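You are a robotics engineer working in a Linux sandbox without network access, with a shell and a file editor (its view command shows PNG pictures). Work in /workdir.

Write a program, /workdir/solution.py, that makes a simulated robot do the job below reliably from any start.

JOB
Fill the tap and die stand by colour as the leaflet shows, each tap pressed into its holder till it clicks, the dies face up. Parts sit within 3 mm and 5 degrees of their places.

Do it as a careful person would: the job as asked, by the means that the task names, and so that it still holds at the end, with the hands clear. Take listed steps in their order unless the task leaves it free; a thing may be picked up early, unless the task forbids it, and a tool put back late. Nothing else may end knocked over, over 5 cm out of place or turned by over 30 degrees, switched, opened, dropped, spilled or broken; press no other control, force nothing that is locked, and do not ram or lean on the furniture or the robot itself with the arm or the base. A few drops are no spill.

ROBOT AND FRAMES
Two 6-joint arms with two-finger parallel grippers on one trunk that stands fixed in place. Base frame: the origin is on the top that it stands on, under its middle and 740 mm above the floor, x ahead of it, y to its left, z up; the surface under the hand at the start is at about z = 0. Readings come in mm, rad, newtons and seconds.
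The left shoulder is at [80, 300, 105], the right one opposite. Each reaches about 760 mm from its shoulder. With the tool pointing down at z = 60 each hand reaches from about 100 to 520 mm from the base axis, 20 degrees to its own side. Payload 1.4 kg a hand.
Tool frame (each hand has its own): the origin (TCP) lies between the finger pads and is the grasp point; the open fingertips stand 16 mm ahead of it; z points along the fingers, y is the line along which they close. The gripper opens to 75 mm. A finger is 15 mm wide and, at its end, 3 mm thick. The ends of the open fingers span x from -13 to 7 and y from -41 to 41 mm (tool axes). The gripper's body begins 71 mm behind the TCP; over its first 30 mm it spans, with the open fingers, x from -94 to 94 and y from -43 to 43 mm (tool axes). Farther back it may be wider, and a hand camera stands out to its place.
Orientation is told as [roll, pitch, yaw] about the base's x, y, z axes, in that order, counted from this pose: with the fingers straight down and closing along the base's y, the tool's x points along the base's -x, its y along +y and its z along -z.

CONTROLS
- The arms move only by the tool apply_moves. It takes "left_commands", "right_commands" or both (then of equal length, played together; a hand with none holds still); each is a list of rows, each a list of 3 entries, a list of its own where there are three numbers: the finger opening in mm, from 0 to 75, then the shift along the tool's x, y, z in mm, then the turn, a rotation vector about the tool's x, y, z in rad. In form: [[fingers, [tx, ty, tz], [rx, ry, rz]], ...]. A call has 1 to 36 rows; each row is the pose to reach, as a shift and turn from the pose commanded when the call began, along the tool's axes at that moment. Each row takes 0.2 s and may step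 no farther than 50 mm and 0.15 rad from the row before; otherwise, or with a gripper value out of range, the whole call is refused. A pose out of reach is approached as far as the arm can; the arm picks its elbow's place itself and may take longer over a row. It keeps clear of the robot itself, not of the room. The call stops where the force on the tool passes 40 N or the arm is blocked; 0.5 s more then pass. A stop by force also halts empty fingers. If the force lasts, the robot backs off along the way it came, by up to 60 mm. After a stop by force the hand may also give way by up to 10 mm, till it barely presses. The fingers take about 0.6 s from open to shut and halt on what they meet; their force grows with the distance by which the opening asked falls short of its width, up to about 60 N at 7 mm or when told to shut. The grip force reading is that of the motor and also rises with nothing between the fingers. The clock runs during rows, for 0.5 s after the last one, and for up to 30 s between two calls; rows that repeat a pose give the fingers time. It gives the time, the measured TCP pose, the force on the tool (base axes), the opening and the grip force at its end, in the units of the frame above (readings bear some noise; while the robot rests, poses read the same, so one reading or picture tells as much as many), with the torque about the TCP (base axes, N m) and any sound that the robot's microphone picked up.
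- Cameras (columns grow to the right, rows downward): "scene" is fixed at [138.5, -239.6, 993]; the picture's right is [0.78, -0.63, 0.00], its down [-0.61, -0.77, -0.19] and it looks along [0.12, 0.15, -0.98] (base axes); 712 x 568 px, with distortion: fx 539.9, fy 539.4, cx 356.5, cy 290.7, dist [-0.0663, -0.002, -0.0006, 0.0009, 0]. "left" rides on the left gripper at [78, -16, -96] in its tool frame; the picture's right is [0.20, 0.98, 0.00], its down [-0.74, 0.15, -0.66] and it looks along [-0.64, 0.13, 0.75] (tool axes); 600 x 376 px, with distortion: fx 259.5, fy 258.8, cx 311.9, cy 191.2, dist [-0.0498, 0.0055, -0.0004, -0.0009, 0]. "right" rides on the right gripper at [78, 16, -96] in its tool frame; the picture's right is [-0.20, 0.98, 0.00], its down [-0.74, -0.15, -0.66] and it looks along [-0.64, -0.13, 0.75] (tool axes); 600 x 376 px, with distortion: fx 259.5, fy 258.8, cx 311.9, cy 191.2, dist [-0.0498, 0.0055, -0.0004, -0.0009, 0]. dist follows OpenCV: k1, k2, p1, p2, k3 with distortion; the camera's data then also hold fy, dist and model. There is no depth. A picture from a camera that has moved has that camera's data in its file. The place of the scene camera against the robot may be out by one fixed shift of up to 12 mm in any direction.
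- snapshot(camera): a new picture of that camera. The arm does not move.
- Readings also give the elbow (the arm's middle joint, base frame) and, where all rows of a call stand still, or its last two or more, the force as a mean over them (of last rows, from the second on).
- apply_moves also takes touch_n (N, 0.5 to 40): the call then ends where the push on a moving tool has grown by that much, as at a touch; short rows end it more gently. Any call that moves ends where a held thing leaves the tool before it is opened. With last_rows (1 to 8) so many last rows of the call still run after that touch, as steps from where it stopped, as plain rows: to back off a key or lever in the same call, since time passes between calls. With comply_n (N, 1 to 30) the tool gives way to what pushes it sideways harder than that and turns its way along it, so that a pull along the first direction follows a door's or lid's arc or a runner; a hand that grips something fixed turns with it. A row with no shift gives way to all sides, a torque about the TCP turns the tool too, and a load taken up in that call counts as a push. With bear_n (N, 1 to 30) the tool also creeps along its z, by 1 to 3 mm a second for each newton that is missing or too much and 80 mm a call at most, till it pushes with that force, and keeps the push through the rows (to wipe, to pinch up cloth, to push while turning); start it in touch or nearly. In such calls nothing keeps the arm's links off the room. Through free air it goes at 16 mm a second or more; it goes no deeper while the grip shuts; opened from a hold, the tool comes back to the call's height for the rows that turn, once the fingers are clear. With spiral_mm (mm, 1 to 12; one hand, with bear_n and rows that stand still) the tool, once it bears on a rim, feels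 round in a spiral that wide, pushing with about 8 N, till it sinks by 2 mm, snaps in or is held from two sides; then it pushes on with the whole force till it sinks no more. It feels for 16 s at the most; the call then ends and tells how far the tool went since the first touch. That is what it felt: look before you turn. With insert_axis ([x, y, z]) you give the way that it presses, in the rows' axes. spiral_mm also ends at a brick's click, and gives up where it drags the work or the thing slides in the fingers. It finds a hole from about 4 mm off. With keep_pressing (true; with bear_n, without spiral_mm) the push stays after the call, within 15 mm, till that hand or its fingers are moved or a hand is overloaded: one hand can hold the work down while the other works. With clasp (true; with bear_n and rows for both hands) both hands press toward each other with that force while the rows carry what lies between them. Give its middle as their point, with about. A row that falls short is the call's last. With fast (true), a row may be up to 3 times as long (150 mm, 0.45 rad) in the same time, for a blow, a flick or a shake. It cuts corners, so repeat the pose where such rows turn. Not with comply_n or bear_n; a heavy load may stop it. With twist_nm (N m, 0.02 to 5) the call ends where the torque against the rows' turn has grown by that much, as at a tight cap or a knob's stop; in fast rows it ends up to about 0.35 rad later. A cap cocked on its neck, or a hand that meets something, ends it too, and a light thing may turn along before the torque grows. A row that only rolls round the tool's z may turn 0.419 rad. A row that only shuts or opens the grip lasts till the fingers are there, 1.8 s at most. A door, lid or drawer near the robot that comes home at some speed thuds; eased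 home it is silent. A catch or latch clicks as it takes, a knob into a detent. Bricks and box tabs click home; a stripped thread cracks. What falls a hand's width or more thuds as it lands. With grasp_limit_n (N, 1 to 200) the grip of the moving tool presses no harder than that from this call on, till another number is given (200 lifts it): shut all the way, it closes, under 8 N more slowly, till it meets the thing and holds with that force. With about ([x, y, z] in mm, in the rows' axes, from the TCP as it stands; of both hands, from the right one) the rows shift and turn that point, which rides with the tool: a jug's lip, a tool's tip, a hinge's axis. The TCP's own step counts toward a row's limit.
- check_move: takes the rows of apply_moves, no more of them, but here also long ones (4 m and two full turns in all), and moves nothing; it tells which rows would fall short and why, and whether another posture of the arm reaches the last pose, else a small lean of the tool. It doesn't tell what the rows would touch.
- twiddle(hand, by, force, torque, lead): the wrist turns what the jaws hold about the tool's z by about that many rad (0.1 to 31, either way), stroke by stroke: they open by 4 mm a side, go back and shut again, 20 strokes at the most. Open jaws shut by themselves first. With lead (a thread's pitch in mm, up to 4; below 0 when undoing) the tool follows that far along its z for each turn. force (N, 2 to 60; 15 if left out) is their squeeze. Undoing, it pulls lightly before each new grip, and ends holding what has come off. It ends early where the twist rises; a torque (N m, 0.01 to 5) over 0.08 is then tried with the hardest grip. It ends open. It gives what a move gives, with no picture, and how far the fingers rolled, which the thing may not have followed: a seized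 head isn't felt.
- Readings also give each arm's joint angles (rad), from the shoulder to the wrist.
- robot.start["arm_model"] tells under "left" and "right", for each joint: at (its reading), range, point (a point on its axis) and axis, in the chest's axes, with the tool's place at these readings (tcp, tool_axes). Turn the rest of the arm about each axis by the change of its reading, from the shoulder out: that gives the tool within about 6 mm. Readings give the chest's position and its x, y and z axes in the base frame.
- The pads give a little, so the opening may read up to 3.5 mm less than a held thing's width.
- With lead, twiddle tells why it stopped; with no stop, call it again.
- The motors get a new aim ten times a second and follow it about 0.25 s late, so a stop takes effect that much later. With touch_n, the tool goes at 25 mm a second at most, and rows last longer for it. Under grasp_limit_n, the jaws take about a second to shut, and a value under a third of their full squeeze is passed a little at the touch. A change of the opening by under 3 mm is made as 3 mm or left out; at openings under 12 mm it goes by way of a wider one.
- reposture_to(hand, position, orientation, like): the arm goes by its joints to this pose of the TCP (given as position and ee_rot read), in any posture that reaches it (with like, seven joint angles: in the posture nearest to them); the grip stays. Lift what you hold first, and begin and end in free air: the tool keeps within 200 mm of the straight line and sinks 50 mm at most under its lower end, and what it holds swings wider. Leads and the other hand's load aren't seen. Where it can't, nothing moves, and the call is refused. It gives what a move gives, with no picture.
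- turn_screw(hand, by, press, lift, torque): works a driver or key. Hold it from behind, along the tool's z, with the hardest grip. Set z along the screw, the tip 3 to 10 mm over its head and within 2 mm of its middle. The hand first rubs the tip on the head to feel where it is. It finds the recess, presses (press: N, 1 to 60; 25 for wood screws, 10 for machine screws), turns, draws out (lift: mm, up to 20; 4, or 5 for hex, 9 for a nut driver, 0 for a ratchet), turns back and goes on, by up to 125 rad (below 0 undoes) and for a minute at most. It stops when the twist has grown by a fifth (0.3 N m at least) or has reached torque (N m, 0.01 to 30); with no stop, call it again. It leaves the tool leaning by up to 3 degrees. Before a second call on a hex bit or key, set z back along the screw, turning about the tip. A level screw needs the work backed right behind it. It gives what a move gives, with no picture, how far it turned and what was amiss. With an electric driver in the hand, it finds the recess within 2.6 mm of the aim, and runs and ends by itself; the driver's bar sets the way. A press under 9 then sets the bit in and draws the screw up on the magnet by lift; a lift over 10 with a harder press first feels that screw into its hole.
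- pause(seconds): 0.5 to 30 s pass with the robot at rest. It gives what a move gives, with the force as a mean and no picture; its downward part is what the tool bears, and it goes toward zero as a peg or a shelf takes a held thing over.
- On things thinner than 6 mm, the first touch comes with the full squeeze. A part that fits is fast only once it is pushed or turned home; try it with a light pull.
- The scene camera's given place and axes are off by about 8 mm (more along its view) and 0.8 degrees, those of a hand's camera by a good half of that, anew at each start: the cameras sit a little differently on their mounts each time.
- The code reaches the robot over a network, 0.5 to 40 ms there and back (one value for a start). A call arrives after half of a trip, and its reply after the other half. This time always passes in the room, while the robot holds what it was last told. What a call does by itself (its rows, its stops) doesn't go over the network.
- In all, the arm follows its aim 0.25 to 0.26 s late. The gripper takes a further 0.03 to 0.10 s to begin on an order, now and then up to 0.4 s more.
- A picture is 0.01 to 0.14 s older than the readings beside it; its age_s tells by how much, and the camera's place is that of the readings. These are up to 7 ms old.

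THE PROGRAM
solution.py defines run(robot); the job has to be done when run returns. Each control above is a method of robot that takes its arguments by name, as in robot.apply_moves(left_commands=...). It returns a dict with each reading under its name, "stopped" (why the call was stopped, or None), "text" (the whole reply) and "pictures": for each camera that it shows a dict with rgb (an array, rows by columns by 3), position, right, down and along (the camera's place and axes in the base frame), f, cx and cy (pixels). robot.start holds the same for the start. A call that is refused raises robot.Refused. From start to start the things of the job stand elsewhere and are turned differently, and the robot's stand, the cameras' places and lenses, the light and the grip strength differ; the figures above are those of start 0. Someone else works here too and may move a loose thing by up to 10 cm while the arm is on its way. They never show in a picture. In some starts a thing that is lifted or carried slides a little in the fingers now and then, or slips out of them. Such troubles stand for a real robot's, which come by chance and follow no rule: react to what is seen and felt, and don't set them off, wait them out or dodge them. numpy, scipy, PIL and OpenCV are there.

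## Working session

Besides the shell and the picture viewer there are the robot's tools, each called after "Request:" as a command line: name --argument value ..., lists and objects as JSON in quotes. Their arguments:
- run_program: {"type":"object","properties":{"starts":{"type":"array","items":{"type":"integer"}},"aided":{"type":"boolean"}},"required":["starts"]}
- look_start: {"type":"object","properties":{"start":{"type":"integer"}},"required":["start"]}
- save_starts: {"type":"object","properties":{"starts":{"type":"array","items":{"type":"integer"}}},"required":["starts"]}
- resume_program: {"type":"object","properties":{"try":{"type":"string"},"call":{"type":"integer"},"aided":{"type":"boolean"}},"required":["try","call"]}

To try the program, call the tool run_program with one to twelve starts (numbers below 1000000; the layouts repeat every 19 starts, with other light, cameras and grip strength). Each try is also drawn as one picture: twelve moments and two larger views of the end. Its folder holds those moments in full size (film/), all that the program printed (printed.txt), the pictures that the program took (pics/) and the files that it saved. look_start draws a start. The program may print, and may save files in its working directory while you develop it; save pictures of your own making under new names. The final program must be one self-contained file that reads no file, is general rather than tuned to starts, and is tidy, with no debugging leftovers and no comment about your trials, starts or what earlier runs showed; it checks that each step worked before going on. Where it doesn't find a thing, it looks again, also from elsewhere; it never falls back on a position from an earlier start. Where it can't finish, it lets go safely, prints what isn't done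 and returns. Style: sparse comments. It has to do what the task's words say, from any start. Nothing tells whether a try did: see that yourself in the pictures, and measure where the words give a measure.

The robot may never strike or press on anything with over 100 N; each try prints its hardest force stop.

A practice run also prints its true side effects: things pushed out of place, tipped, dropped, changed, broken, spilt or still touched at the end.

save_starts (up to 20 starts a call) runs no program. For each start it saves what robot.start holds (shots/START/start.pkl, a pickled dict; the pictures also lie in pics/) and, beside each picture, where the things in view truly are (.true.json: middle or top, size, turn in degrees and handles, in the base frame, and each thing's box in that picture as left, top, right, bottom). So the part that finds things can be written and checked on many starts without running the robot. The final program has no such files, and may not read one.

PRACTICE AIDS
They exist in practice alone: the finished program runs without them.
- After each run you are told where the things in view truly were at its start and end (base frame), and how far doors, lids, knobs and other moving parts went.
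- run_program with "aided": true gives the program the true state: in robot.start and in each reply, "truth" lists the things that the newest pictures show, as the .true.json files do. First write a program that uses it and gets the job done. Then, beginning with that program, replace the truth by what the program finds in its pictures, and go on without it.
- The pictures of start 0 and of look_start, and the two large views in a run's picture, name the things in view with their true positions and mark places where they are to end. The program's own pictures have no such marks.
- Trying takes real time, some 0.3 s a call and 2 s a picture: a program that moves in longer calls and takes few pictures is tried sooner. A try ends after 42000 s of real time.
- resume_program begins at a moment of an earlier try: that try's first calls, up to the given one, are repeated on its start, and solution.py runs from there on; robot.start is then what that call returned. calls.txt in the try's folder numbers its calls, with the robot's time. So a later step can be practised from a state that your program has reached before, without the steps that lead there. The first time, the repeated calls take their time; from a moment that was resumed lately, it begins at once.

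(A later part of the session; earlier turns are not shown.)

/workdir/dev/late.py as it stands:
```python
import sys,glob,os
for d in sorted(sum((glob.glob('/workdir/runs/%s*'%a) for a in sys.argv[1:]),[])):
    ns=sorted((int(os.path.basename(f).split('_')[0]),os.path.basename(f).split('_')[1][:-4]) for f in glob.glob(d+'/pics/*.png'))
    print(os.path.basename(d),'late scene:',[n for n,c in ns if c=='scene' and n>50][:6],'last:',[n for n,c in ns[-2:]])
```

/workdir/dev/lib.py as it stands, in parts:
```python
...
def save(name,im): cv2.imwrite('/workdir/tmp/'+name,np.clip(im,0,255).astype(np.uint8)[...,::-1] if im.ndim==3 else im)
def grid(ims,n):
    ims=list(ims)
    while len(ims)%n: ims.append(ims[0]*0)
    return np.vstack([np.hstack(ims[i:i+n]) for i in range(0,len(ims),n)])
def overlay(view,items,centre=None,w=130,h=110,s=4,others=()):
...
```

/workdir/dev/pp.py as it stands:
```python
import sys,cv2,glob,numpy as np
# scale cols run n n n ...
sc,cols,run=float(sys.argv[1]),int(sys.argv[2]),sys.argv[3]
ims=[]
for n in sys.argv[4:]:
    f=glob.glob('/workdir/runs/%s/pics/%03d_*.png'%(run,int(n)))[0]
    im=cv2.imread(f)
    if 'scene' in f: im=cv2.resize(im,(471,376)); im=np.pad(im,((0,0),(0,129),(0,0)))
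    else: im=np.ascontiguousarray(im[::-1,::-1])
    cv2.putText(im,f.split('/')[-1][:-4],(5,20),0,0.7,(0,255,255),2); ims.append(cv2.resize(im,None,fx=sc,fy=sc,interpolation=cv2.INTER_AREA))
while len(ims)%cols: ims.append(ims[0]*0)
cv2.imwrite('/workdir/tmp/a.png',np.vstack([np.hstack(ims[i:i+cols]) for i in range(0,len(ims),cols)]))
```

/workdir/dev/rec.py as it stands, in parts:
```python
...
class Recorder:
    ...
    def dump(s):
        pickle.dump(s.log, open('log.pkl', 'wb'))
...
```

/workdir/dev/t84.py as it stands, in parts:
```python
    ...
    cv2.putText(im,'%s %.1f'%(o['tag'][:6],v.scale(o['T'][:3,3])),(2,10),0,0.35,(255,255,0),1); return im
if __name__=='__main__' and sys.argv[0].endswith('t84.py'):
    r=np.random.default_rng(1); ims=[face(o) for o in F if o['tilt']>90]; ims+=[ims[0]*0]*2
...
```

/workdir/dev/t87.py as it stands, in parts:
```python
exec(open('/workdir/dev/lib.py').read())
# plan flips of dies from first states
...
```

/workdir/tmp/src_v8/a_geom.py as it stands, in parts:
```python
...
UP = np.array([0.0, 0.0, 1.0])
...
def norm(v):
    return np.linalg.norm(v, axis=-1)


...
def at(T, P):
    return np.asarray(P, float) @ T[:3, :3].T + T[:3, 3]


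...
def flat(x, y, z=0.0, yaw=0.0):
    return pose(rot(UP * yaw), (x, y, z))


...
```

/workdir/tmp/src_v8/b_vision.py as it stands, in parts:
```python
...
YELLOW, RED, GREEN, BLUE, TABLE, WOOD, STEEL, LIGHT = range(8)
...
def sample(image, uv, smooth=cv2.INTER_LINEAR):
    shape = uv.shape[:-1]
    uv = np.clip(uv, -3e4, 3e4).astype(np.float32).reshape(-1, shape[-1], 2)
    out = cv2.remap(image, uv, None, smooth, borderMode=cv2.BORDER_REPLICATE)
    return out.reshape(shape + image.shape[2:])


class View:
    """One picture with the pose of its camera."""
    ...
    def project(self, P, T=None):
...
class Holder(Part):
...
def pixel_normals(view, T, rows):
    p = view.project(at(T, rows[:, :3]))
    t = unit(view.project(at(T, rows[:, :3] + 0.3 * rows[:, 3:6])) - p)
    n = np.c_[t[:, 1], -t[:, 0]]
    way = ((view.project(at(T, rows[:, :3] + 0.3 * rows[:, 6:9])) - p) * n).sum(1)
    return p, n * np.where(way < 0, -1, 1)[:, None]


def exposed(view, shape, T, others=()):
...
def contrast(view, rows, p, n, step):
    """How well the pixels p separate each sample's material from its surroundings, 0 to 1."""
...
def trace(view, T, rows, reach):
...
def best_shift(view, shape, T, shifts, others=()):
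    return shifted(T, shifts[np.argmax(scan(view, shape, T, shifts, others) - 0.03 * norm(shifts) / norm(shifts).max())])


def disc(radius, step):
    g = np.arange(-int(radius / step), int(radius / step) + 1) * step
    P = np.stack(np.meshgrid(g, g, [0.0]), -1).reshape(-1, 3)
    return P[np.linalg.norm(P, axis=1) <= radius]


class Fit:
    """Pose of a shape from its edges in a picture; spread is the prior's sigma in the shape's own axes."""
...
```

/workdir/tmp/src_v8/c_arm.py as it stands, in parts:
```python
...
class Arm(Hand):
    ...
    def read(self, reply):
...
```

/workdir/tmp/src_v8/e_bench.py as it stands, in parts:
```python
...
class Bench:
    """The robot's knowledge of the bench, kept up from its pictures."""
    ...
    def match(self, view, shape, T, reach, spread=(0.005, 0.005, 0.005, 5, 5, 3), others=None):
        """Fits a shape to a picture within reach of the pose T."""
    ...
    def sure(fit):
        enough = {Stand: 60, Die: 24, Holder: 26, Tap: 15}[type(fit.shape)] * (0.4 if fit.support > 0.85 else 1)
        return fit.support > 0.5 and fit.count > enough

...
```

View /workdir/runs/035_start425/film.png

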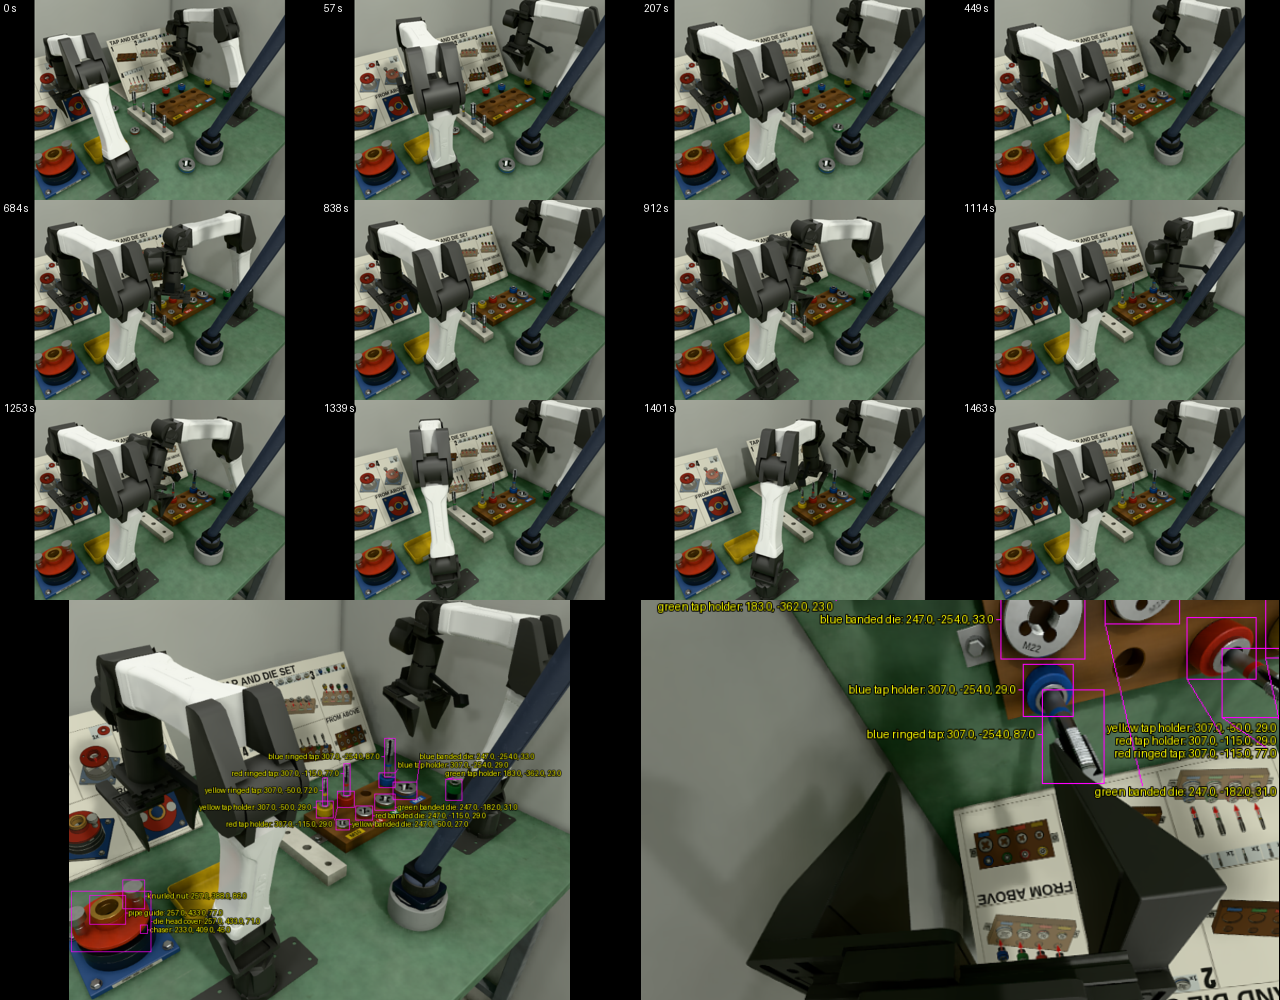

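```bash
cd /workdir && python3 dev/late.py 035; ls runs/035_start425/pics | grep png | sed 's/.png//; s/_left/L/; s/_right/R/; s/_scene/S/' | tr '\n' ' ' | cut -c1-2400; echo; cat dev/mk.sh; cat dev/e10.py; cat dev/rec.py; cat dev/lib.py
```

```text
035_start418 late scene: [] last: [539, 541]
035_start419 late scene: [] last: [589, 591]
035_start420 late scene: [] last: [452, 454]
035_start421 late scene: [] last: [527, 529]
035_start422 late scene: [] last: [521, 523]
035_start423 late scene: [] last: [503, 505]
035_start424 late scene: [] last: [506, 508]
035_start425 late scene: [345, 351, 362, 372, 383, 388] last: [752, 754]
035_start426 late scene: [] last: [469, 471]
000L 000R 000S 002L 005L 007L 008S 010L 013L 015L 016S 018L 021L 023L 024S 026R 029R 031R 032S 034R 037R 039R 040S 042R 045R 047R 048S 052L 054L 057L 059L 063L 071L 077L 082L 089L 092L 094L 096L 098L 103L 109L 111L 118L 122L 124L 126L 128L 133L 144R 146R 148R 150R 154R 158R 164R 178L 180L 189L 191L 195L 197L 207L 216L 219L 221L 223L 226L 237R 239R 243R 245R 249R 253R 259R 264R 266R 268R 270R 273R 284L 286L 289L 291L 294L 297L 307L 310R 312R 314R 316R 319R 324R 328R 330R 339R 343R 345S 347R 350L 351S 354R 356R 359R 361R 362S 364R 367L 369L 371L 372S 374L 377R 380L 383S 385L 387L 388S 390L 392L 393S 395L 397L 400R 402R 403S 405R 407R 408S 410R 412R 414R 416R 419R 423R 427R 431R 440R 442S 444R 447L 448S 451R 453R 455R 457R 458S 460R 463L 465L 467L 468S 470L 473R 476L 478S 480L 482L 483S 485L 487L 488S 490L 492L 495R 497R 498S 500R 502R 503S 505R 507R 510R 512R 516R 517L 522R 523L 525R 526L 539R 542R 544R 550R 552R 556R 557L 564R 565L 568R 569L 584R 587R 589R 593R 595R 599R 600L 602R 603L 619R 621R 623R 626S 628R 631L 632S 635R 637R 639R 641R 642S 644R 647L 649L 651L 652S 654L 657R 660L 662S 664L 666L 667S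 669L 671L 672S 674L 676L 679R 681R 682S 684R 686R 687S 689S 691R 694L 695S 698R 700R 702R 704R 705S 707R 710L 712L 714L 715S 717L 720R 723L 725S 727L 729L 730S 732L 734L 735S 737L 739L 742R 744R 745S 747R 749R 750S 752R 754R 

#!/bin/sh
cd /workdir; cat src/[a-z]_*.py "$@" > solution.py; python3 -c "import ast;ast.parse(open('solution.py').read())"; wc -l solution.py


_run = run
def run(robot):
    global REC
    REC = Recorder(robot)
    try: _run(REC)
    except Exception: say(traceback.format_exc()); print(traceback.format_exc()[-400:])
    finish()


import pickle, time, traceback
np.set_printoptions(precision=1, suppress=True, linewidth=200)
class Recorder:
    def __init__(s, robot):
        s.robot, s.start, s.Refused, s.log = robot, robot.start, robot.Refused, [('start', {}, robot.start)]
    def __getattr__(s, name):
        def call(**kw):
            r = getattr(s.robot, name)(**kw); s.log.append((name, kw, r)); return r
        return call
    def dump(s):
        pickle.dump(s.log, open('log.pkl', 'wb'))
REC = None; SHOWN = []; NOTES = []; T0 = time.time()
def say(*a):
    NOTES.append('%4d ' % (len(REC.log) - 1 if REC else 0) + ' '.join(str(round(x, 2) if isinstance(x, float) else x) for x in a))
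def describe(G):
    return '(yaw %d tilt %d)' % (np.degrees(np.arctan2(-G[0, 1], G[1, 1])), round(np.degrees(np.arctan2(-G[2, 0], -G[2, 2]))))
def truth(shape):
    c, k = shape.name.split(); name = c + {'die': ' banded die', 'holder': ' tap holder', 'tap': ' ringed tap'}[k]
    for t in REC.log[-1][2].get('truth') or []:
        if t['name'] == name: say('  TRUE', name, t['centre'], 'tilt', t['tilt'], t['foot_top_z'])
def remark(r):
    ex = [l for l in r.get('text', '').split('\n') if not l.startswith(('left_', 'right_', 'chest', 'clock', 'head')) and 'joints allow' not in l and l.strip()]
    if REC and len(REC.log) > 1 and (ex or r.get('stopped')): say('REMARK', r.get('stopped'), ex)
def compare(shape, T, rim):
    tr = {t['name']: t for t in REC.log[-1][2].get('truth') or []}
    c, k = shape.name.split()
    if k == 'tap' and c + ' ringed tap' in tr and c + ' tap holder' in tr:
        say('  ERR', np.array(tr[c + ' ringed tap']['centre']) - tr[c + ' tap holder']['centre'] - UP * 23 - (at(T, UP * shape.height / 2) - rim))
    name = c + {'die': ' banded die', 'holder': ' tap holder'}.get(k, '')
    if name in tr: say('  ERR', np.array(tr[name]['centre']) - at(T, UP * shape.height / 2), 'rim', rim)
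def show(view, items, tag):
    SHOWN.append((len(REC.log) - 1, tag, view.T.copy(), [(s.name, T.copy()) for s, T in items]))
def finish():
    REC.dump(); pickle.dump(SHOWN, open('shown.pkl', 'wb')); open('notes.txt', 'w').write('\n'.join(NOTES) + '\n')
    print('real time %.0f' % (time.time() - T0))
class _P(pickle.Pickler):
    def persistent_id(s, o):
        if isinstance(o, type) and globals().get(o.__name__) is o and o.__module__ == Job.__module__: return o.__name__
        if type(o).__name__ in ('Recorder', 'Dropper') or getattr(o, '__name__', '') == 'watched': return 'REC'
class _U(pickle.Unpickler):
    def persistent_load(s, n): return globals()[n]
def save_state(job, folder='.'):
    job.bench.views = None; field, job.bench.ground.field = job.bench.ground.field, None
    _P(open('%s/state_%d.pkl' % (folder, len(REC.log) - 1), 'wb')).dump(job)
    job.bench.ground.field = field
def load_state(path):
    job = _U(open(path, 'rb')).load()
    for a in job.bench.arms: a.came_by = a.q[None]
    for s in job.bench.shapes: s.__init__(s.colour)
    job.__dict__.setdefault('fallen', set())
    job.troubles = {}; job.__dict__.pop('travel', None)
    return job
import glob,pickle,json,os,sys,time
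_src=''.join(open(f).read() for f in sorted(glob.glob('/workdir/src/[a-z]_*.py')))
open('/workdir/tmp/all.py','w').write(_src)
exec(compile(_src,'/workdir/tmp/all.py','exec'))
exec(open('/workdir/dev/rec.py').read())
np.set_printoptions(precision=2,suppress=True,linewidth=170)
def save(name,im): cv2.imwrite('/workdir/tmp/'+name,np.clip(im,0,255).astype(np.uint8)[...,::-1] if im.ndim==3 else im)
def grid(ims,n):
    ims=list(ims)
    while len(ims)%n: ims.append(ims[0]*0)
    return np.vstack([np.hstack(ims[i:i+n]) for i in range(0,len(ims),n)])
def overlay(view,items,centre=None,w=130,h=110,s=4,others=()):
    if centre is None: x=y=0; w,h=view.size
    else:
        c=view.project(centre); x=int(np.clip(c[0]-w//2,0,view.size[0]-w)); y=int(np.clip(c[1]-h//2,0,view.size[1]-h))
    im=cv2.resize(view.rgb[y:y+h,x:x+w]*(0.6+0.4*view.open[y:y+h,x:x+w,None]).astype(np.float32),None,fx=s,fy=s,interpolation=cv2.INTER_CUBIC).clip(0,255).astype(np.uint8)
    for shape,T in items:
        rows=exposed(view,shape,T,others)[0]
        if not len(rows): continue
        for p in view.project(at(T,rows[:,:3])):
            cv2.circle(im,tuple((((p-[x,y]+.5)*s-.5)*16).astype(int).tolist()),20 if s>1 else 12,(255,0,255),-1,cv2.LINE_AA,4)
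    return im[::-1,::-1] if view.size[1]<400 else im
class Replay:
    class Refused(Exception): pass
    def __init__(s,run):
        s.log=pickle.load(open(glob.glob(f'/workdir/runs/{run}/log.pkl')[0],'rb')); s.start=s.log[0][2]; s.i=0
    def __getattr__(s,name):
        def call(**kw):
            s.i+=1; assert s.log[s.i][0]==name,(s.i,name,s.log[s.i][0]); return s.log[s.i][2]
        return call
TRUTH=pickle.load(open('/workdir/tmp/truth.pkl','rb'))
def tname(shape):
    c,k=shape.name.split(); return c+{'die':' banded die','holder':' tap holder','tap':' ringed tap'}[k]
def topmap(b):
    im=np.repeat(np.clip(255-b.ground.top*1.5,0,255)[...,None],3,2).astype(np.uint8).copy()
    im=cv2.resize(im,None,fx=2,fy=2,interpolation=cv2.INTER_NEAREST)
    for s,t in b.things.items():
        p=((t.T[:2,3]-b.ground.grid[0,0])/2.5).astype(int); cv2.circle(im,(int(p[1]),int(p[0])),int(s.radius/2.5),[(220,200,0),(255,0,0),(0,170,0),(0,0,255)][s.colour],1)
    return im[::-1,::-1]
```

```bash
cd /workdir && python3 dev/pp.py 0.7 3 035_start425 339 343 347 350 354 356 359 361 364
```

```text
(no output)
```

View /workdir/tmp/a.png

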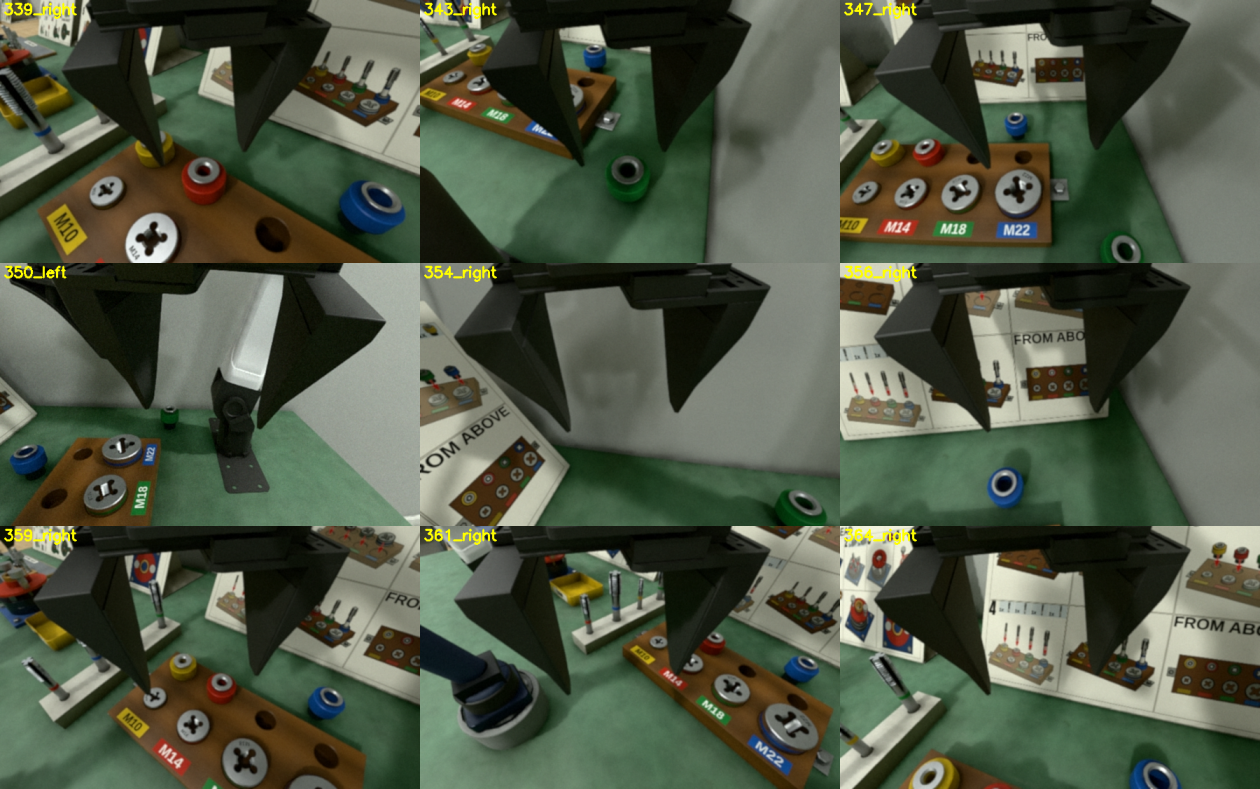

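```bash
cd /workdir && export OMP_NUM_THREADS=1 OPENBLAS_NUM_THREADS=1 && cat runs/035_start425/pics/343_right.json | head -c 700; echo; cat > dev/t80.py <<'E'
exec(open('/workdir/dev/lib.py').read())
def load(run,n):
    f=glob.glob('/workdir/runs/%s/pics/%03d_*.png'%(run,n))[0]
    p=json.load(open(f[:-4]+'.json')); p['rgb']=cv2.imread(f)[...,::-1]
    return View(p)
if __name__=='__main__':
    ims=[]
    for n in (343,347,350,26,29):
        v=load('035_start425',n); h=Holder(2); T=flat(183,-362)
        T=best_shift(v,h,T,disc(30,1.5))
        f=Fit(v,h,T,[0.04,0.04,0.005,4,4,6],(),(4,3,2))
        print(n,f.T[:3,3],round(f.support,2),round(f.count,1),f.shown,Bench.sure(f))
        c=v.project(at(f.T,UP*30)); 
        a=overlay(v,[(h,f.T)],at(f.T,UP*30),s=3)
        k=copy.copy(v); k.rgb=np.repeat(v.maps[GREEN][...,None],3,2)*255
        b=overlay(k,[],at(f.T,UP*30),s=3)
        k.rgb=v.rgb*3
        ims+=[a,b,overlay(k,[],at(f.T,UP*30),s=3)]
        if n==343:
            x,y=c.astype(int)
            for dx in range(-45,46,5): print(dx,v.rgb[y-5,x+dx],round(float(v.maps[GREEN][y-5,x+dx]),2))
    save('a.png',grid(ims[:9],3))
E
python3 dev/t80.py
```

```text
{"position": [101.9, -384.3, 185.3], "right": [-0.3197, 0.9465, -0.0439], "down": [0.7079, 0.2693, 0.653], "along": [0.6298, 0.1777, -0.7561], "f": 259.5, "cx": 311.9, "cy": 191.2, "fy": 258.8, "dist": [-0.0498, 0.0055, -0.0004, -0.0009, 0], "model": "radial", "age_s": 0.094}
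343 [ 173.72 -374.84    7.78] 0.47 41.9 1.0 False
-45 [45.79 73.81 45.76] 0.0
-40 [23.01 49.54 23.44] 0.34
-35 [12.49 35.13 10.24] 0.59
-30 [ 5.92 41.67  8.4 ] 1.0
-25 [ 8.96 72.42 20.89] 1.0
-20 [ 1.87 56.09 12.49] 1.0
-15 [15.82 50.24 18.93] 0.89
-10 [67.85 78.6  65.25] 0.0
-5 [51.35 56.79 47.96] 0.0
0 [45.74 50.61 42.01] 0.0
5 [48.03 52.29 43.11] 0.0
10 [51.72 60.66 48.24] 0.0
15 [17.95 38.99 19.54] 0.29
20 [ 1.93 40.79  7.02] 1.0
25 [ 1.58 49.94  9.14] 1.0
30 [20.83 71.84 29.75] 1.0
35 [38.43 68.   44.08] 0.07
40 [45.16 74.9  48.95] 0.0
45 [46.56 75.59 50.92] 0.0
347 [ 180.05 -366.2     5.69] 0.9 47.6 0.6309523809523809 True
350 [ 180.23 -366.93    5.82] 0.73 68.4 1.0 True
26 [ 183. -362.    0.] 0.0 0.0 0.0 False
29 [ 178.97 -364.39    2.91] 0.76 71.4 1.0 True
```

View /workdir/tmp/a.png

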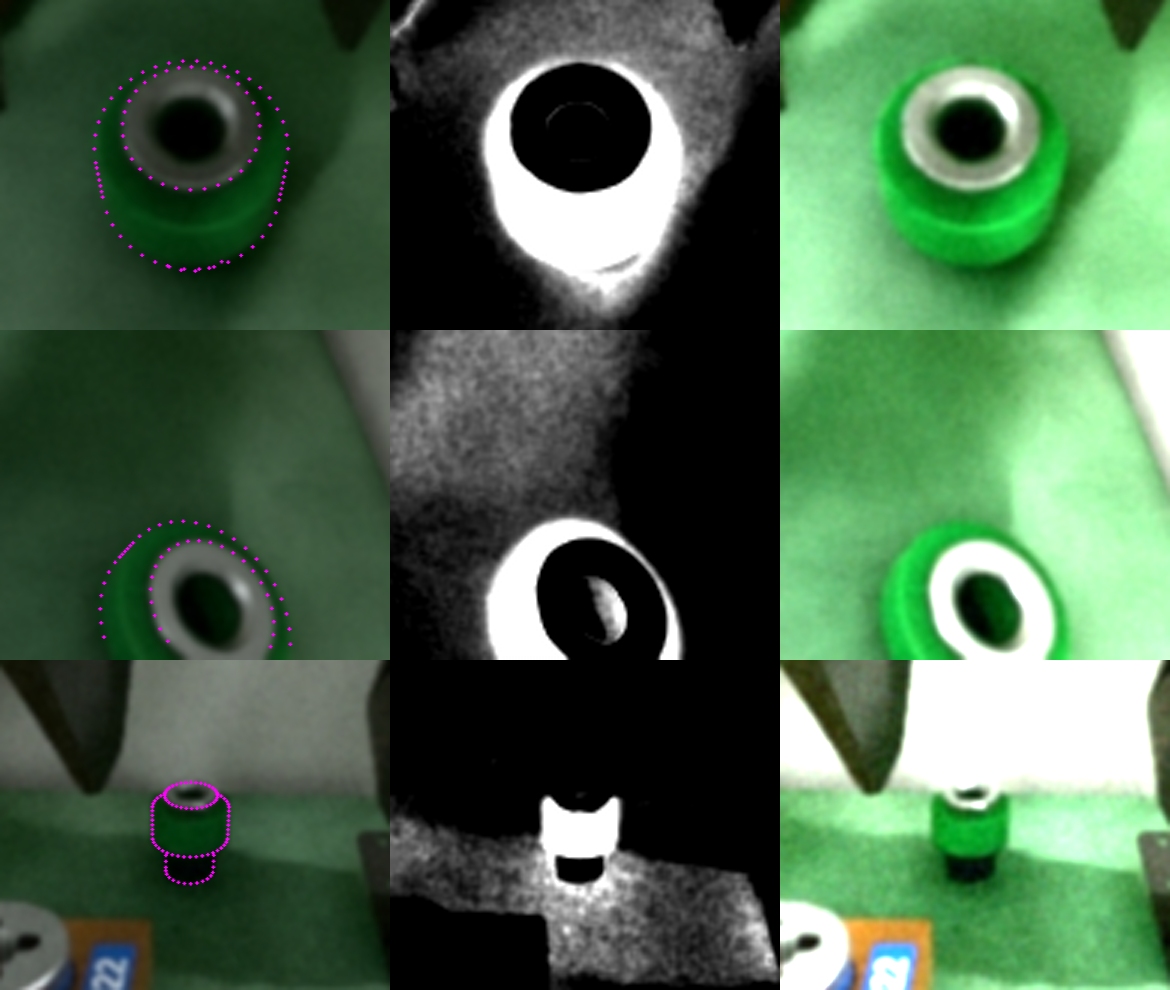

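```bash
cd /workdir && export OMP_NUM_THREADS=1 OPENBLAS_NUM_THREADS=1 && cat > dev/t81.py <<'E'
__name__='x'
exec(open('/workdir/dev/t80.py').read())
v=load('035_start425',343); h=Holder(2); T=best_shift(v,h,flat(183,-362),disc(30,1.5))
f=Fit(v,h,T,[0.04,0.04,0.005,4,4,6],(),(4,3,2)); T=f.T
rows=exposed(v,h,T)[0]; reach=2
p, n = pixel_normals(v, T, rows)
s = np.arange(-reach - 1, reach + 1.01, 0.5)
G = p + n * s[:, None, None]
colour = sample(v.rgb, G, cv2.INTER_CUBIC)
slope, s = np.linalg.norm(colour[2:] - colour[:-2], axis=-1), s[1:-1]
fitting = contrast(v, rows, G[1:-1], n, 1.5)
q,n,w=trace(v,T,rows,2)
e=((p-q)*n).sum(1)
for i in range(0,len(rows),2): print('z%.0f k%d s%d'%(rows[i,2],rows[i,9],rows[i,10]),'fit %.2f slope %.1f w %.2f e %.1f'%(fitting[:,i].max(),slope[:,i].max(),w[i],e[i]),colour[0,i].round().astype(int),colour[-1,i].round().astype(int))
E
python3 dev/t81.py; ls runs/*/log.pkl | wc -l; ls runs/*/log.pkl | sed 's/runs.//; s/.log.pkl//' | tr '\n' ' '; ls runs/*/state_*.pkl 2>/dev/null | wc -l; grep -n "#D" src/*.py | cut -c1-170
```

```text
z23 k2 s1 fit 0.43 slope 10.0 w 0.00 e 1.7 [10 61 17] [12 36  9]
z28 k2 s1 fit 0.27 slope 12.2 w 0.00 e 1.7 [ 9 67 20] [10 33  7]
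z34 k2 s1 fit 0.35 slope 14.1 w 0.41 e -2.0 [ 8 68 19] [10 33  8]
z23 k2 s1 fit 0.72 slope 7.5 w 1.00 e 1.4 [13 69 23] [33 61 39]
z28 k2 s1 fit 0.74 slope 8.0 w 0.00 e 2.2 [14 71 25] [37 66 43]
z34 k2 s1 fit 0.71 slope 10.5 w 0.00 e 2.2 [ 9 61 17] [36 67 43]
z38 k2 s1 fit 0.22 slope 22.2 w 0.05 e -1.6 [54 67 51] [20 50 23]
z38 k2 s1 fit 0.16 slope 26.0 w 0.00 e 2.0 [60 70 56] [22 51 25]
z38 k2 s1 fit 0.39 slope 20.2 w 0.39 e -1.7 [46 65 45] [23 54 28]
z38 k2 s1 fit 0.60 slope 17.1 w 1.00 e 0.1 [29 59 31] [27 58 31]
z38 k2 s1 fit 0.62 slope 9.7 w 0.48 e 1.1 [ 7 55 16] [29 60 34]
z38 k2 s1 fit 0.71 slope 10.6 w 0.77 e 0.8 [ 3 55 14] [33 63 38]
z38 k2 s1 fit 0.74 slope 13.3 w 0.21 e 1.8 [ 6 60 16] [38 68 43]
z38 k2 s1 fit 0.26 slope 9.3 w 0.00 e 0.6 [ 6 63 15] [11 37 10]
z38 k2 s1 fit 0.45 slope 5.3 w 0.67 e 0.1 [ 5 57 12] [19 46 21]
z38 k2 s1 fit 0.42 slope 7.9 w 0.24 e 0.9 [ 1 41  5] [20 50 22]
z38 k2 s1 fit 0.49 slope 9.2 w 0.72 e 0.3 [ 6 36  6] [20 47 20]
z38 k2 s1 fit 0.43 slope 19.8 w 0.42 e -0.6 [35 57 35] [20 48 20]
z21 k2 s1 fit 0.78 slope 6.4 w 1.00 e 0.8 [12 65 22] [34 61 38]
z21 k2 s1 fit 0.74 slope 6.4 w 1.00 e 0.4 [ 9 61 18] [28 54 32]
z21 k2 s1 fit 0.72 slope 6.8 w 1.00 e -0.4 [ 6 56 16] [26 50 28]
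z21 k2 s1 fit 0.41 slope 5.8 w 0.78 e -0.3 [ 5 50 12] [16 41 18]
z21 k2 s1 fit 0.01 slope 5.7 w 0.00 e 1.9 [ 3 44 10] [ 7 33 10]
z21 k2 s1 fit 0.36 slope 13.0 w 0.60 e 1.2 [ 7 54 14] [ 4 24  5]
z21 k2 s1 fit 0.10 slope 14.4 w 0.00 e 1.7 [10 60 19] [ 7 32  6]
z21 k2 s1 fit 0.46 slope 8.9 w 0.00 e 1.7 [10 56 16] [14 41 14]
z45 k6 s1 fit 1.00 slope 23.9 w 1.00 e -0.1 [70 75 66] [20 54 21]
z45 k6 s1 fit 1.00 slope 26.1 w 1.00 e 0.0 [71 76 67] [21 56 26]
z45 k6 s1 fit 0.93 slope 20.3 w 1.00 e -0.2 [63 68 59] [19 60 24]
z45 k6 s1 fit 0.89 slope 22.0 w 1.00 e 0.0 [63 67 57] [11 56 18]
z45 k6 s1 fit 0.84 slope 24.5 w 1.00 e -0.5 [59 64 56] [ 6 55 15]
z45 k6 s1 fit 0.24 slope 17.9 w 0.00 e 0.1 [45 51 42] [ 3 43  7]
z45 k6 s1 fit 0.39 slope 20.2 w 0.00 e 0.0 [46 52 42] [ 1 38  3]
z45 k6 s1 fit 0.90 slope 24.8 w 0.40 e -0.3 [62 66 57] [12 48 14]
z45 k6 s1 fit 1.00 slope 21.0 w 0.49 e -0.3 [66 72 63] [18 53 20]
z0 k7 s-1 fit 0.55 slope 6.4 w 0.72 e -1.5 [ 3 43 10] [12 37 15]
z0 k7 s-1 fit 0.44 slope 8.4 w 0.00 e 1.7 [ 5 46 11] [ 5 29  7]
z45 k7 s1 fit 1.00 slope 28.2 w 1.00 e -0.3 [62 68 60] [ 3 49 11]
z45 k7 s1 fit 1.00 slope 35.7 w 1.00 e -0.4 [58 64 55] [ 4 41  8]
z45 k7 s1 fit 1.00 slope 30.9 w 1.00 e 0.0 [50 55 46] [ 1 36  6]
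z45 k7 s1 fit 1.00 slope 29.2 w 1.00 e -0.0 [51 55 46] [ 1 32  5]
z45 k7 s1 fit 1.00 slope 32.8 w 1.00 e -0.1 [51 57 48] [ 2 38  7]
z45 k7 s1 fit 1.00 slope 38.4 w 1.00 e -0.0 [55 62 52] [ 4 51 12]
z45 k7 s1 fit 1.00 slope 21.9 w 1.00 e 0.2 [52 58 47] [ 3 53 11]
z45 k7 s1 fit 1.00 slope 19.8 w 1.00 e -0.0 [47 52 42] [ 4 50  9]
72
004_start22 004_start3 006_start41 007_start5 009_start101 009_start102 009_start105 009_start112 009_start95 009_start96 010_start95 011_start95 012_start95 012_start96 013_start95 014_start200 014_start201 014_start202 014_start203 015_start200 015_start201 015_start202 015_start203 016_start210 016_start215 016_start217 016_start223 016_start224 017_start230 017_start234 017_start239 017_start245 018_start253 018_start257 018_start258 018_start264 019_start258 020_start258 021_start286 021_start288 021_start289 021_start290 022_start292 022_start293 022_start294 022_start299 023_start300 023_start301 023_start302 023_start303 025_start295 025_start297 025_start298 025_start319 026_start285 026_start311 026_start319 026_start321 028_start402 029_start402 030_start404 030_start405 030_start406 030_start407 031_start401 031_start404 031_start405 031_start407 032_start311 032_start321 032_start400 032_start403 488
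src/b_vision.py:325:        self.dbg = rough, other  #D
src/c_arm.py:120:        remark(reply)  #D
src/c_arm.py:253:            q = self.q  #D
src/c_arm.py:258:            say("    pulse", miss, step * 1e3, (self.q - q) * 1e3)  #D
src/e_bench.py:190:        say("  locate", [(round(float(m), 2), at(T, UP * shape.height / 2).round(), round(angle(T[:3, 2], UP))) for m, T in sorted(tried, key=lambda t:
src/e_bench.py:308:        self.views = views  #D
src/f_plan.py:260:            self.worst = lack[way[:-1], way[1:]].max() if way[1:] else 100  #D
src/g_job.py:49:        say("  spot", round(fit.support, 2), round(fit.count), fit.T[:3, 3] - T[:3, 3])  #D
src/g_job.py:50:        show(view, [(shape, fit.T)], "spot")  #D
src/g_job.py:86:        say("  found", at(T, UP * shape.height / 2), round(angle(T[:3, 2], UP)))  #D
src/g_job.py:87:        truth(shape)  #D
src/g_job.py:88:        for view in views[:3]: show(view, [(shape, T)], "found")  #D
src/g_job.py:107:                say("  face", round(fit.support, 2), round(fit.shown, 2), round(view.scale(T[:3, 3]), 1), "%.3f" % die.lettering(view, fit.T).max())  #D
src/g_job.py:108:                show(view, [(die, fit.T)], "face")  #D
src/g_job.py:109:        say("  FACE", die.name, "%.3f" % np.mean(marks, 0).max() if marks else None)  #D
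src/g_job.py:110:        truth(die)  #D
src/g_job.py:139:        D = inv(arm.T) @ best.T  #D
src/g_job.py:140:        say("  in hand" if best is stayed else "  SLID", round(best.support, 2), round(best.count), D[:3, 3] - held[:3, 3], rotvec(D[:3, :3] @ held[:3, :
src/g_job.py:154:        items = [(bench.stand.shape, stand)]  #D
src/g_job.py:155:        say("  stand", round(fit.support, 2), round(fit.count), rim - at(bench.stand.T, shape.place + UP * shape.depth))  #D
src/g_job.py:160:            say("  holder", round(fit.support, 2), round(fit.count), at(fit.T, UP * holder.height) - rim)  #D
src/g_job.py:162:            items.append((holder, seat))  #D
src/g_job.py:166:        show(view, [(shape, arm.T @ held)] + items, "seat")  #D
src/g_job.py:167:        compare(shape, arm.T @ held, rim)  #D
src/g_job.py:175:        say("  witness holder", round(fit.support, 2), round(fit.count), fit.T[:3, 3] - seat[:3, 3])  #D
src/g_job.py:191:        say("  witness tap", round(fit.support, 2), round(fit.count), fit.T[:3, 3] - T[:3, 3], round(angle(fit.T[:3, 2], T[:3, 2]), 1))  #D
src/g_job.py:192:        show(view, [(shape, fit.T), (holder, seat)], "witness")  #D
src/g_job.py:207:        say("  seated?", shape.name, round(fit.support, 2), round(fit.count), round(fit.shown, 2), round(aside, 1), round(tilt, 1))  #D
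src/g_job.py:208:        show(view, [(shape, fit.T)], "seated")  #D
src/g_job.py:272:        show(view, [(shape, arm.T @ self.held[1])], "gripped")  #D
src/g_job.py:296:            say("  at grasp", miss)  #D
src/g_job.py:304:        say("  gap", arm.gap, arm.reply[arm.side + "_gripper_force"])  #D
src/g_job.py:364:            say("  miss", miss - along * miss[2], miss[2], "tilt", round(tilt, 1))  #D
src/g_job.py:415:            say("  lower", z, off, room)  #D
src/g_job.py:427:            say("  lower", z, at(arm.T, foot) - rim)  #D
src/g_job.py:431:        say("  nudge", at(arm.T, foot) - rim)  #D
src/g_job.py:440:            say("  sink", depth, at(arm.T, foot) - rim, arm.reply[arm.side + "_force"], arm.clicked)  #D
src/g_job.py:451:            say("  press", force, at(arm.T, point), arm.reply[arm.side + "_force"], arm.clicked)  #D
src/g_job.py:454:        self.in_hand(self.bench.picture(arm))  #D
src/g_job.py:501:                    say(shape.name, move.arm.side, describe(move.grasp), round(move.cost, 1), move.target[:3, 3])  #D
src/g_job.py:510:                    truth(shape)  #D
src/g_job.py:513:                say("SNAG", snag)  #D
src/g_job.py:514:                truth(shape)  #D
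src/g_job.py:528:                        save_state(self)  #D
```

```bash
cd /workdir && export OMP_NUM_THREADS=1 OPENBLAS_NUM_THREADS=1 && cat > dev/t82.py <<'E'
import glob,re,collections,numpy as np
S=collections.defaultdict(list); low=[]
for f in sorted(glob.glob('/workdir/runs/0[123]*/notes.txt')):
    if f.split('/')[-2]<'016': continue
    cur=None; first=False
    for l in open(f):
        m=re.match(r'\s*(\d+) (\w+) (die|holder|tap) (left|right) \(yaw',l)
        if m: cur=m[2]+' '+m[3]; first=True
        m=re.match(r'\s*(\d+)\s+spot (\S+) (\d+) (.*)',l)
        if m and cur:
            if first:
                S[cur].append(float(m[2]))
                if float(m[2])<0.6: low.append((f.split('/')[-2],m[1],cur,m[2],m[3],m[4]))
            first=False
for k,v in sorted(S.items()): print(k,len(v),np.percentile(v,[0,5,10,25,50]).round(2))
for x in low: print(*x)
E
python3 dev/t82.py; cat dev/t78.py | head -50; cat dev/ed.py
```

```text
blue die 95 [0.03 0.64 0.75 0.87 0.94]
blue holder 62 [0.25 0.57 0.65 0.73 0.84]
blue tap 38 [0.   0.56 0.61 0.64 0.68]
green die 78 [0.05 0.52 0.86 0.96 1.  ]
green holder 54 [0.27 0.3  0.38 0.6  0.8 ]
green tap 45 [0.45 0.5  0.55 0.6  0.67]
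red die 60 [0.   0.72 0.81 0.9  0.97]
red holder 55 [0.21 0.55 0.63 0.82 0.89]
red tap 32 [0.56 0.6  0.63 0.66 0.68]
yellow die 86 [0.   0.67 0.69 0.71 0.91]
yellow holder 58 [0.08 0.58 0.68 0.76 0.87]
yellow tap 47 [0.   0.52 0.59 0.7  0.75]
018_start253 303 yellow tap 0.56 9 [-0.9  1.3  0. ]
018_start257 45 red die 0.0 0 [-17.5  -4.8  -0. ]
018_start258 364 yellow tap 0.0 0 [-2.5  1.2  0. ]
018_start258 382 yellow tap 0.59 8 [-1.5  0.6  0. ]
018_start258 426 red tap 0.57 20 [-0.9  0.3 -0.1]
018_start258 459 green tap 0.52 20 [-1.5  2.9 -0.1]
018_start264 215 yellow die 0.34 23 [ 4.5  3.8 -0.5]
019_start258 2 red tap 0.56 20 [-0.9  0.1 -0. ]
019_start258 14 blue tap 0.56 20 [ 0.7 -0.2 -0.1]
019_start258 26 yellow tap 0.51 19 [-0.6  3.9 -0.1]
019_start258 41 green tap 0.5 19 [ 0.2  2.7 -0.1]
021_start289 45 yellow die 0.0 0 [ 8.7 15.7  0.1]
021_start289 320 yellow tap 0.59 22 [-1.5 -0.8 -0. ]
022_start292 674 green tap 0.56 20 [-1.8  1.3 -0.1]
022_start294 202 yellow holder 0.08 6 [15.8 -1.8 -1.3]
022_start294 268 green holder 0.59 54 [0.4 0.7 0.1]
025_start295 67 green die 0.06 4 [-18.8  -1.7   0.1]
025_start297 378 green tap 0.58 21 [-0.2  0.8 -0. ]
025_start319 554 green tap 0.58 21 [-1.5  1.9 -0.1]
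026_start285 178 green die 0.08 5 [-0.6 19.5 -0.1]
026_start311 98 green die 0.05 4 [16.  -6.7 -0.4]
026_start311 466 green tap 0.59 22 [-1.5  1.7 -0.1]
026_start319 81 red die 0.05 3 [ 3.9 -9.2 -0.1]
026_start319 416 green tap 0.55 20 [-0.   1.1 -0.2]
029_start402 12 red holder 0.51 44 [ 0.1 -0.9  1.1]
029_start402 33 red holder 0.59 47 [-4.9 -1.9  0.1]
030_start404 707 blue holder 0.52 44 [0.1 1.4 1.1]
030_start404 738 blue holder 0.52 44 [ 9.1 -3.3 -1.6]
030_start404 822 yellow tap 0.29 10 [-11.5   0.6  -0.3]
030_start406 172 blue die 0.08 5 [13.7 -4.4  0.1]
030_start406 345 yellow holder 0.57 45 [-1.6 -0.2  0.3]
030_start406 472 red holder 0.21 19 [ -9.7 -15.2   0.2]
030_start406 487 red holder 0.53 35 [-1.6 -0.7 -0.8]
030_start406 799 green tap 0.45 11 [  1.9 -18.6  -1.4]
030_start406 809 green tap 0.58 14 [  5.7 -18.2  -1.5]
030_start406 889 green tap 0.5 16 [0.9 2.4 0.1]
030_start407 723 yellow holder 0.54 41 [ 0.3  1.5 -1.1]
030_start407 1272 red holder 0.56 45 [0.7 3.7 0.6]
030_start407 1404 blue tap 0.0 0 [  7.2 -17.3   0. ]
030_start407 1416 blue tap 0.55 6 [  6.2 -13.8  -0.2]
031_start405 199 blue die 0.4 27 [-2.4  5.5 -2.2]
031_start407 126 green die 0.07 3 [-18.1  -7.6   0. ]
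031_start407 193 blue die 0.52 35 [-4.   5.5  4.5]
031_start407 291 blue die 0.35 16 [ 0.3 -0.5  1.8]
032_start321 145 blue die 0.03 2 [  5.9 -18.9   0.3]
032_start321 354 yellow holder 0.58 48 [-20.3  -6.2   0.3]
032_start400 267 yellow die 0.34 23 [15.4 -1.6  1.2]
032_start400 508 blue holder 0.25 24 [  0.7 -16.3   2.3]
032_start400 520 blue holder 0.59 48 [-1.1  1.3 -0.5]
032_start400 561 blue holder 0.57 54 [-1.2 -0.3  0.4]
032_start400 710 green tap 0.58 21 [-0.3  1.3 -0.1]
032_start403 782 green holder 0.48 31 [-0.9 -0.1 -1.1]
032_start403 798 green holder 0.34 23 [-0.9 -0.4 -0.8]
032_start403 814 green holder 0.46 30 [-0.3 -0.2 -1.2]
032_start403 830 green holder 0.47 30 [-0.2 -0.2 -1.3]
032_start403 846 green holder 0.29 19 [-1.5 -1.2 -0.5]
032_start403 862 green holder 0.48 31 [-0.2  0.7 -0.8]
032_start403 878 green holder 0.27 18 [-1.4 -1.9 -0.6]
032_start403 894 green holder 0.47 30 [-0.4 -0.3 -1.1]
032_start403 910 green holder 0.3 20 [-1.4  0.9 -0.5]
032_start403 926 green holder 0.49 32 [-0.2 -0.5 -0.8]
032_start403 942 green holder 0.3 20 [-0.7 -0.7 -0.3]
032_start403 958 green holder 0.32 22 [-1.6  0.6 -0.1]
032_start403 974 green holder 0.53 35 [-0.4 -0.5 -1.6]
exec(open('/workdir/dev/lib.py').read())
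cases=pickle.load(open('/workdir/tmp/fallen.pkl','rb'))
def setup(c):
    job=load_state(c['state']); b=job.bench; s=[s for s in b.shapes if s.name==c['name']][0]; b.things.pop(s,None); b.explain(); views=[]
    for j,cam,pics,reply,seen in c['pics']:
        for a in b.arms: a.read(reply); a.way=np.zeros(6)
        b.robot=type('R',(),{'snapshot':staticmethod(lambda camera:{'pictures':pics})})
        arm=None if cam=='scene' else [a for a in b.arms if a.side==cam][0]
        views.append(b.look(arm) if arm else b.picture())
    return job,b,s,views
if __name__=='__main__' and not sys.argv[0].endswith('t79.py'):
  for i in (map(int,sys.argv[1:]) if sys.argv[1:] else range(len(cases))):
    c=cases[i]; job,b,s,views=setup(c); row=[]; t=time.time()
    for k in [k for k in range(len(views)) if c['pics'][k][1]!='scene'][:6]:
        e=k+1+(k+1<len(views) and c['pics'][k+1][1]=='scene'); m,T=b.locate(views[max(e-3,0):e],s)
        if T is None: row.append('-'); continue
        d=at(T,UP*s.height/2)-c['centre']; tl=angle(T[:3,2],UP); dt=abs(tl-c['tilt'])
        if isinstance(s,Die): dt=min(dt,abs(180-tl-c['tilt']))
        row.append(('%.2f'%m if norm(d[:2])<32 and dt<15 and abs(d[2])<8 else '(%.2f t%d z%d)'%(m,tl,d[2]) if norm(d[:2])<45 else 'X%.2f'%m)+('' if c['pics'][k][4] else '?'))
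    print(i,c['run'][-3:],c['name'],c['centre'],c['tilt'],'|',' '.join(row),'| %ds'%(time.time()-t),flush=True)
def sub(f,a,b,n=1):
    s=open(f).read(); assert s.count(a)>=1,(f,a)
    if n==1: assert s.count(a)==1,(f,a,s.count(a))
    open(f,'w').write(s.replace(a,b))
def cut(f,a,b,new):
    s=open(f).read(); i=s.index(a); j=s.index(b,i) if b else len(s)
    open(f,'w').write(s[:i]+new+s[j:])
A,B,C,D,E,F,G=['/workdir/src/'+n+'.py' for n in 'a_geom b_vision c_arm d_space e_bench f_plan g_job'.split()]
```

```bash
cd /workdir && export OMP_NUM_THREADS=1 OPENBLAS_NUM_THREADS=1 && cat > dev/t83.py <<'E'
exec(open('/workdir/dev/lib.py').read())
# collects pictures of green things with their fitted poses
out=[]
for d in sorted(glob.glob('/workdir/runs/0[123]*')):
    if d.split('/')[-1]<'021' or not os.path.exists(d+'/shown.pkl'): continue
    sh=pickle.load(open(d+'/shown.pkl','rb')); log=pickle.load(open(d+'/log.pkl','rb'))
    for n,tag,T,items in sh:
        if tag in('spot','seated','gripped') and items[0][0].startswith('green') and log[n][0]=='snapshot':
            p=list(log[n][2]['pictures'].values())[0]
            out.append(dict(run=d[-12:],n=n,tag=tag,T=T,name=items[0][0],P=items[0][1],pic=p,gap=log[n][2][log[n][1]['camera']+'_finger_gap'],side=log[n][1]['camera']))
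pickle.dump(out,open('/workdir/tmp/green.pkl','wb'))
import collections; print(collections.Counter((o['name'],o['tag']) for o in out))
E
python3 dev/t83.py; cat >> dev/t81.py <<'E'
print()
for i in (2,8,10,14,24,40,48):
    print(i,rows[i,2].round(),' '.join('%d,%d,%d'%tuple(c) for c in sample(v.rgb,(p[i]+n[i]*np.arange(-5,5.1,1)[:,None])[None])[0]))
E
python3 dev/t81.py | tail -7
```

```text
2 28.0 7,70,18 8,70,19 9,66,19 10,59,17 10,49,13 8,39,8 7,33,6 8,32,6 9,33,7 11,35,9 13,37,12
8 28.0 4,57,13 8,64,19 13,70,24 19,73,29 25,74,33 30,72,36 34,68,39 36,66,41 37,66,42 39,68,44 40,69,45
10 34.0 2,51,10 5,56,13 9,61,17 15,66,23 22,68,29 28,68,34 32,67,38 34,67,41 36,67,42 38,67,44 39,69,45
14 38.0 71,75,67 68,73,63 59,69,56 43,60,42 27,52,28 19,50,22 20,51,23 21,51,24 21,50,25 21,49,25 20,49,24
24 38.0 2,51,11 3,55,13 5,59,16 12,67,21 20,72,29 26,72,35 30,69,38 35,68,41 37,68,42 38,67,43 39,68,44
40 21.0 3,56,14 5,57,15 6,56,15 7,52,16 10,48,16 14,46,18 19,46,22 22,48,26 25,50,28 28,52,30 29,54,32
48 21.0 8,64,18 8,62,18 9,59,17 9,52,15 6,42,10 3,32,5 3,29,4 4,29,4 7,31,6 9,35,9 12,38,12Traceback (most recent call last):
  File "/workdir/dev/t83.py", line 10, in <module>
    out.append(dict(run=d[-12:],n=n,tag=tag,T=T,name=items[0][0],P=items[0][1],pic=p,gap=log[n][2][log[n][1]['camera']+'_finger_gap'],side=log[n][1]['camera']))
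                                                                                         ~~~~~~~~~^^^^^^^^^^^^^^^^^^^^^^^^^^^^^^^^^^^
KeyError: 'left_finger_gap'
```

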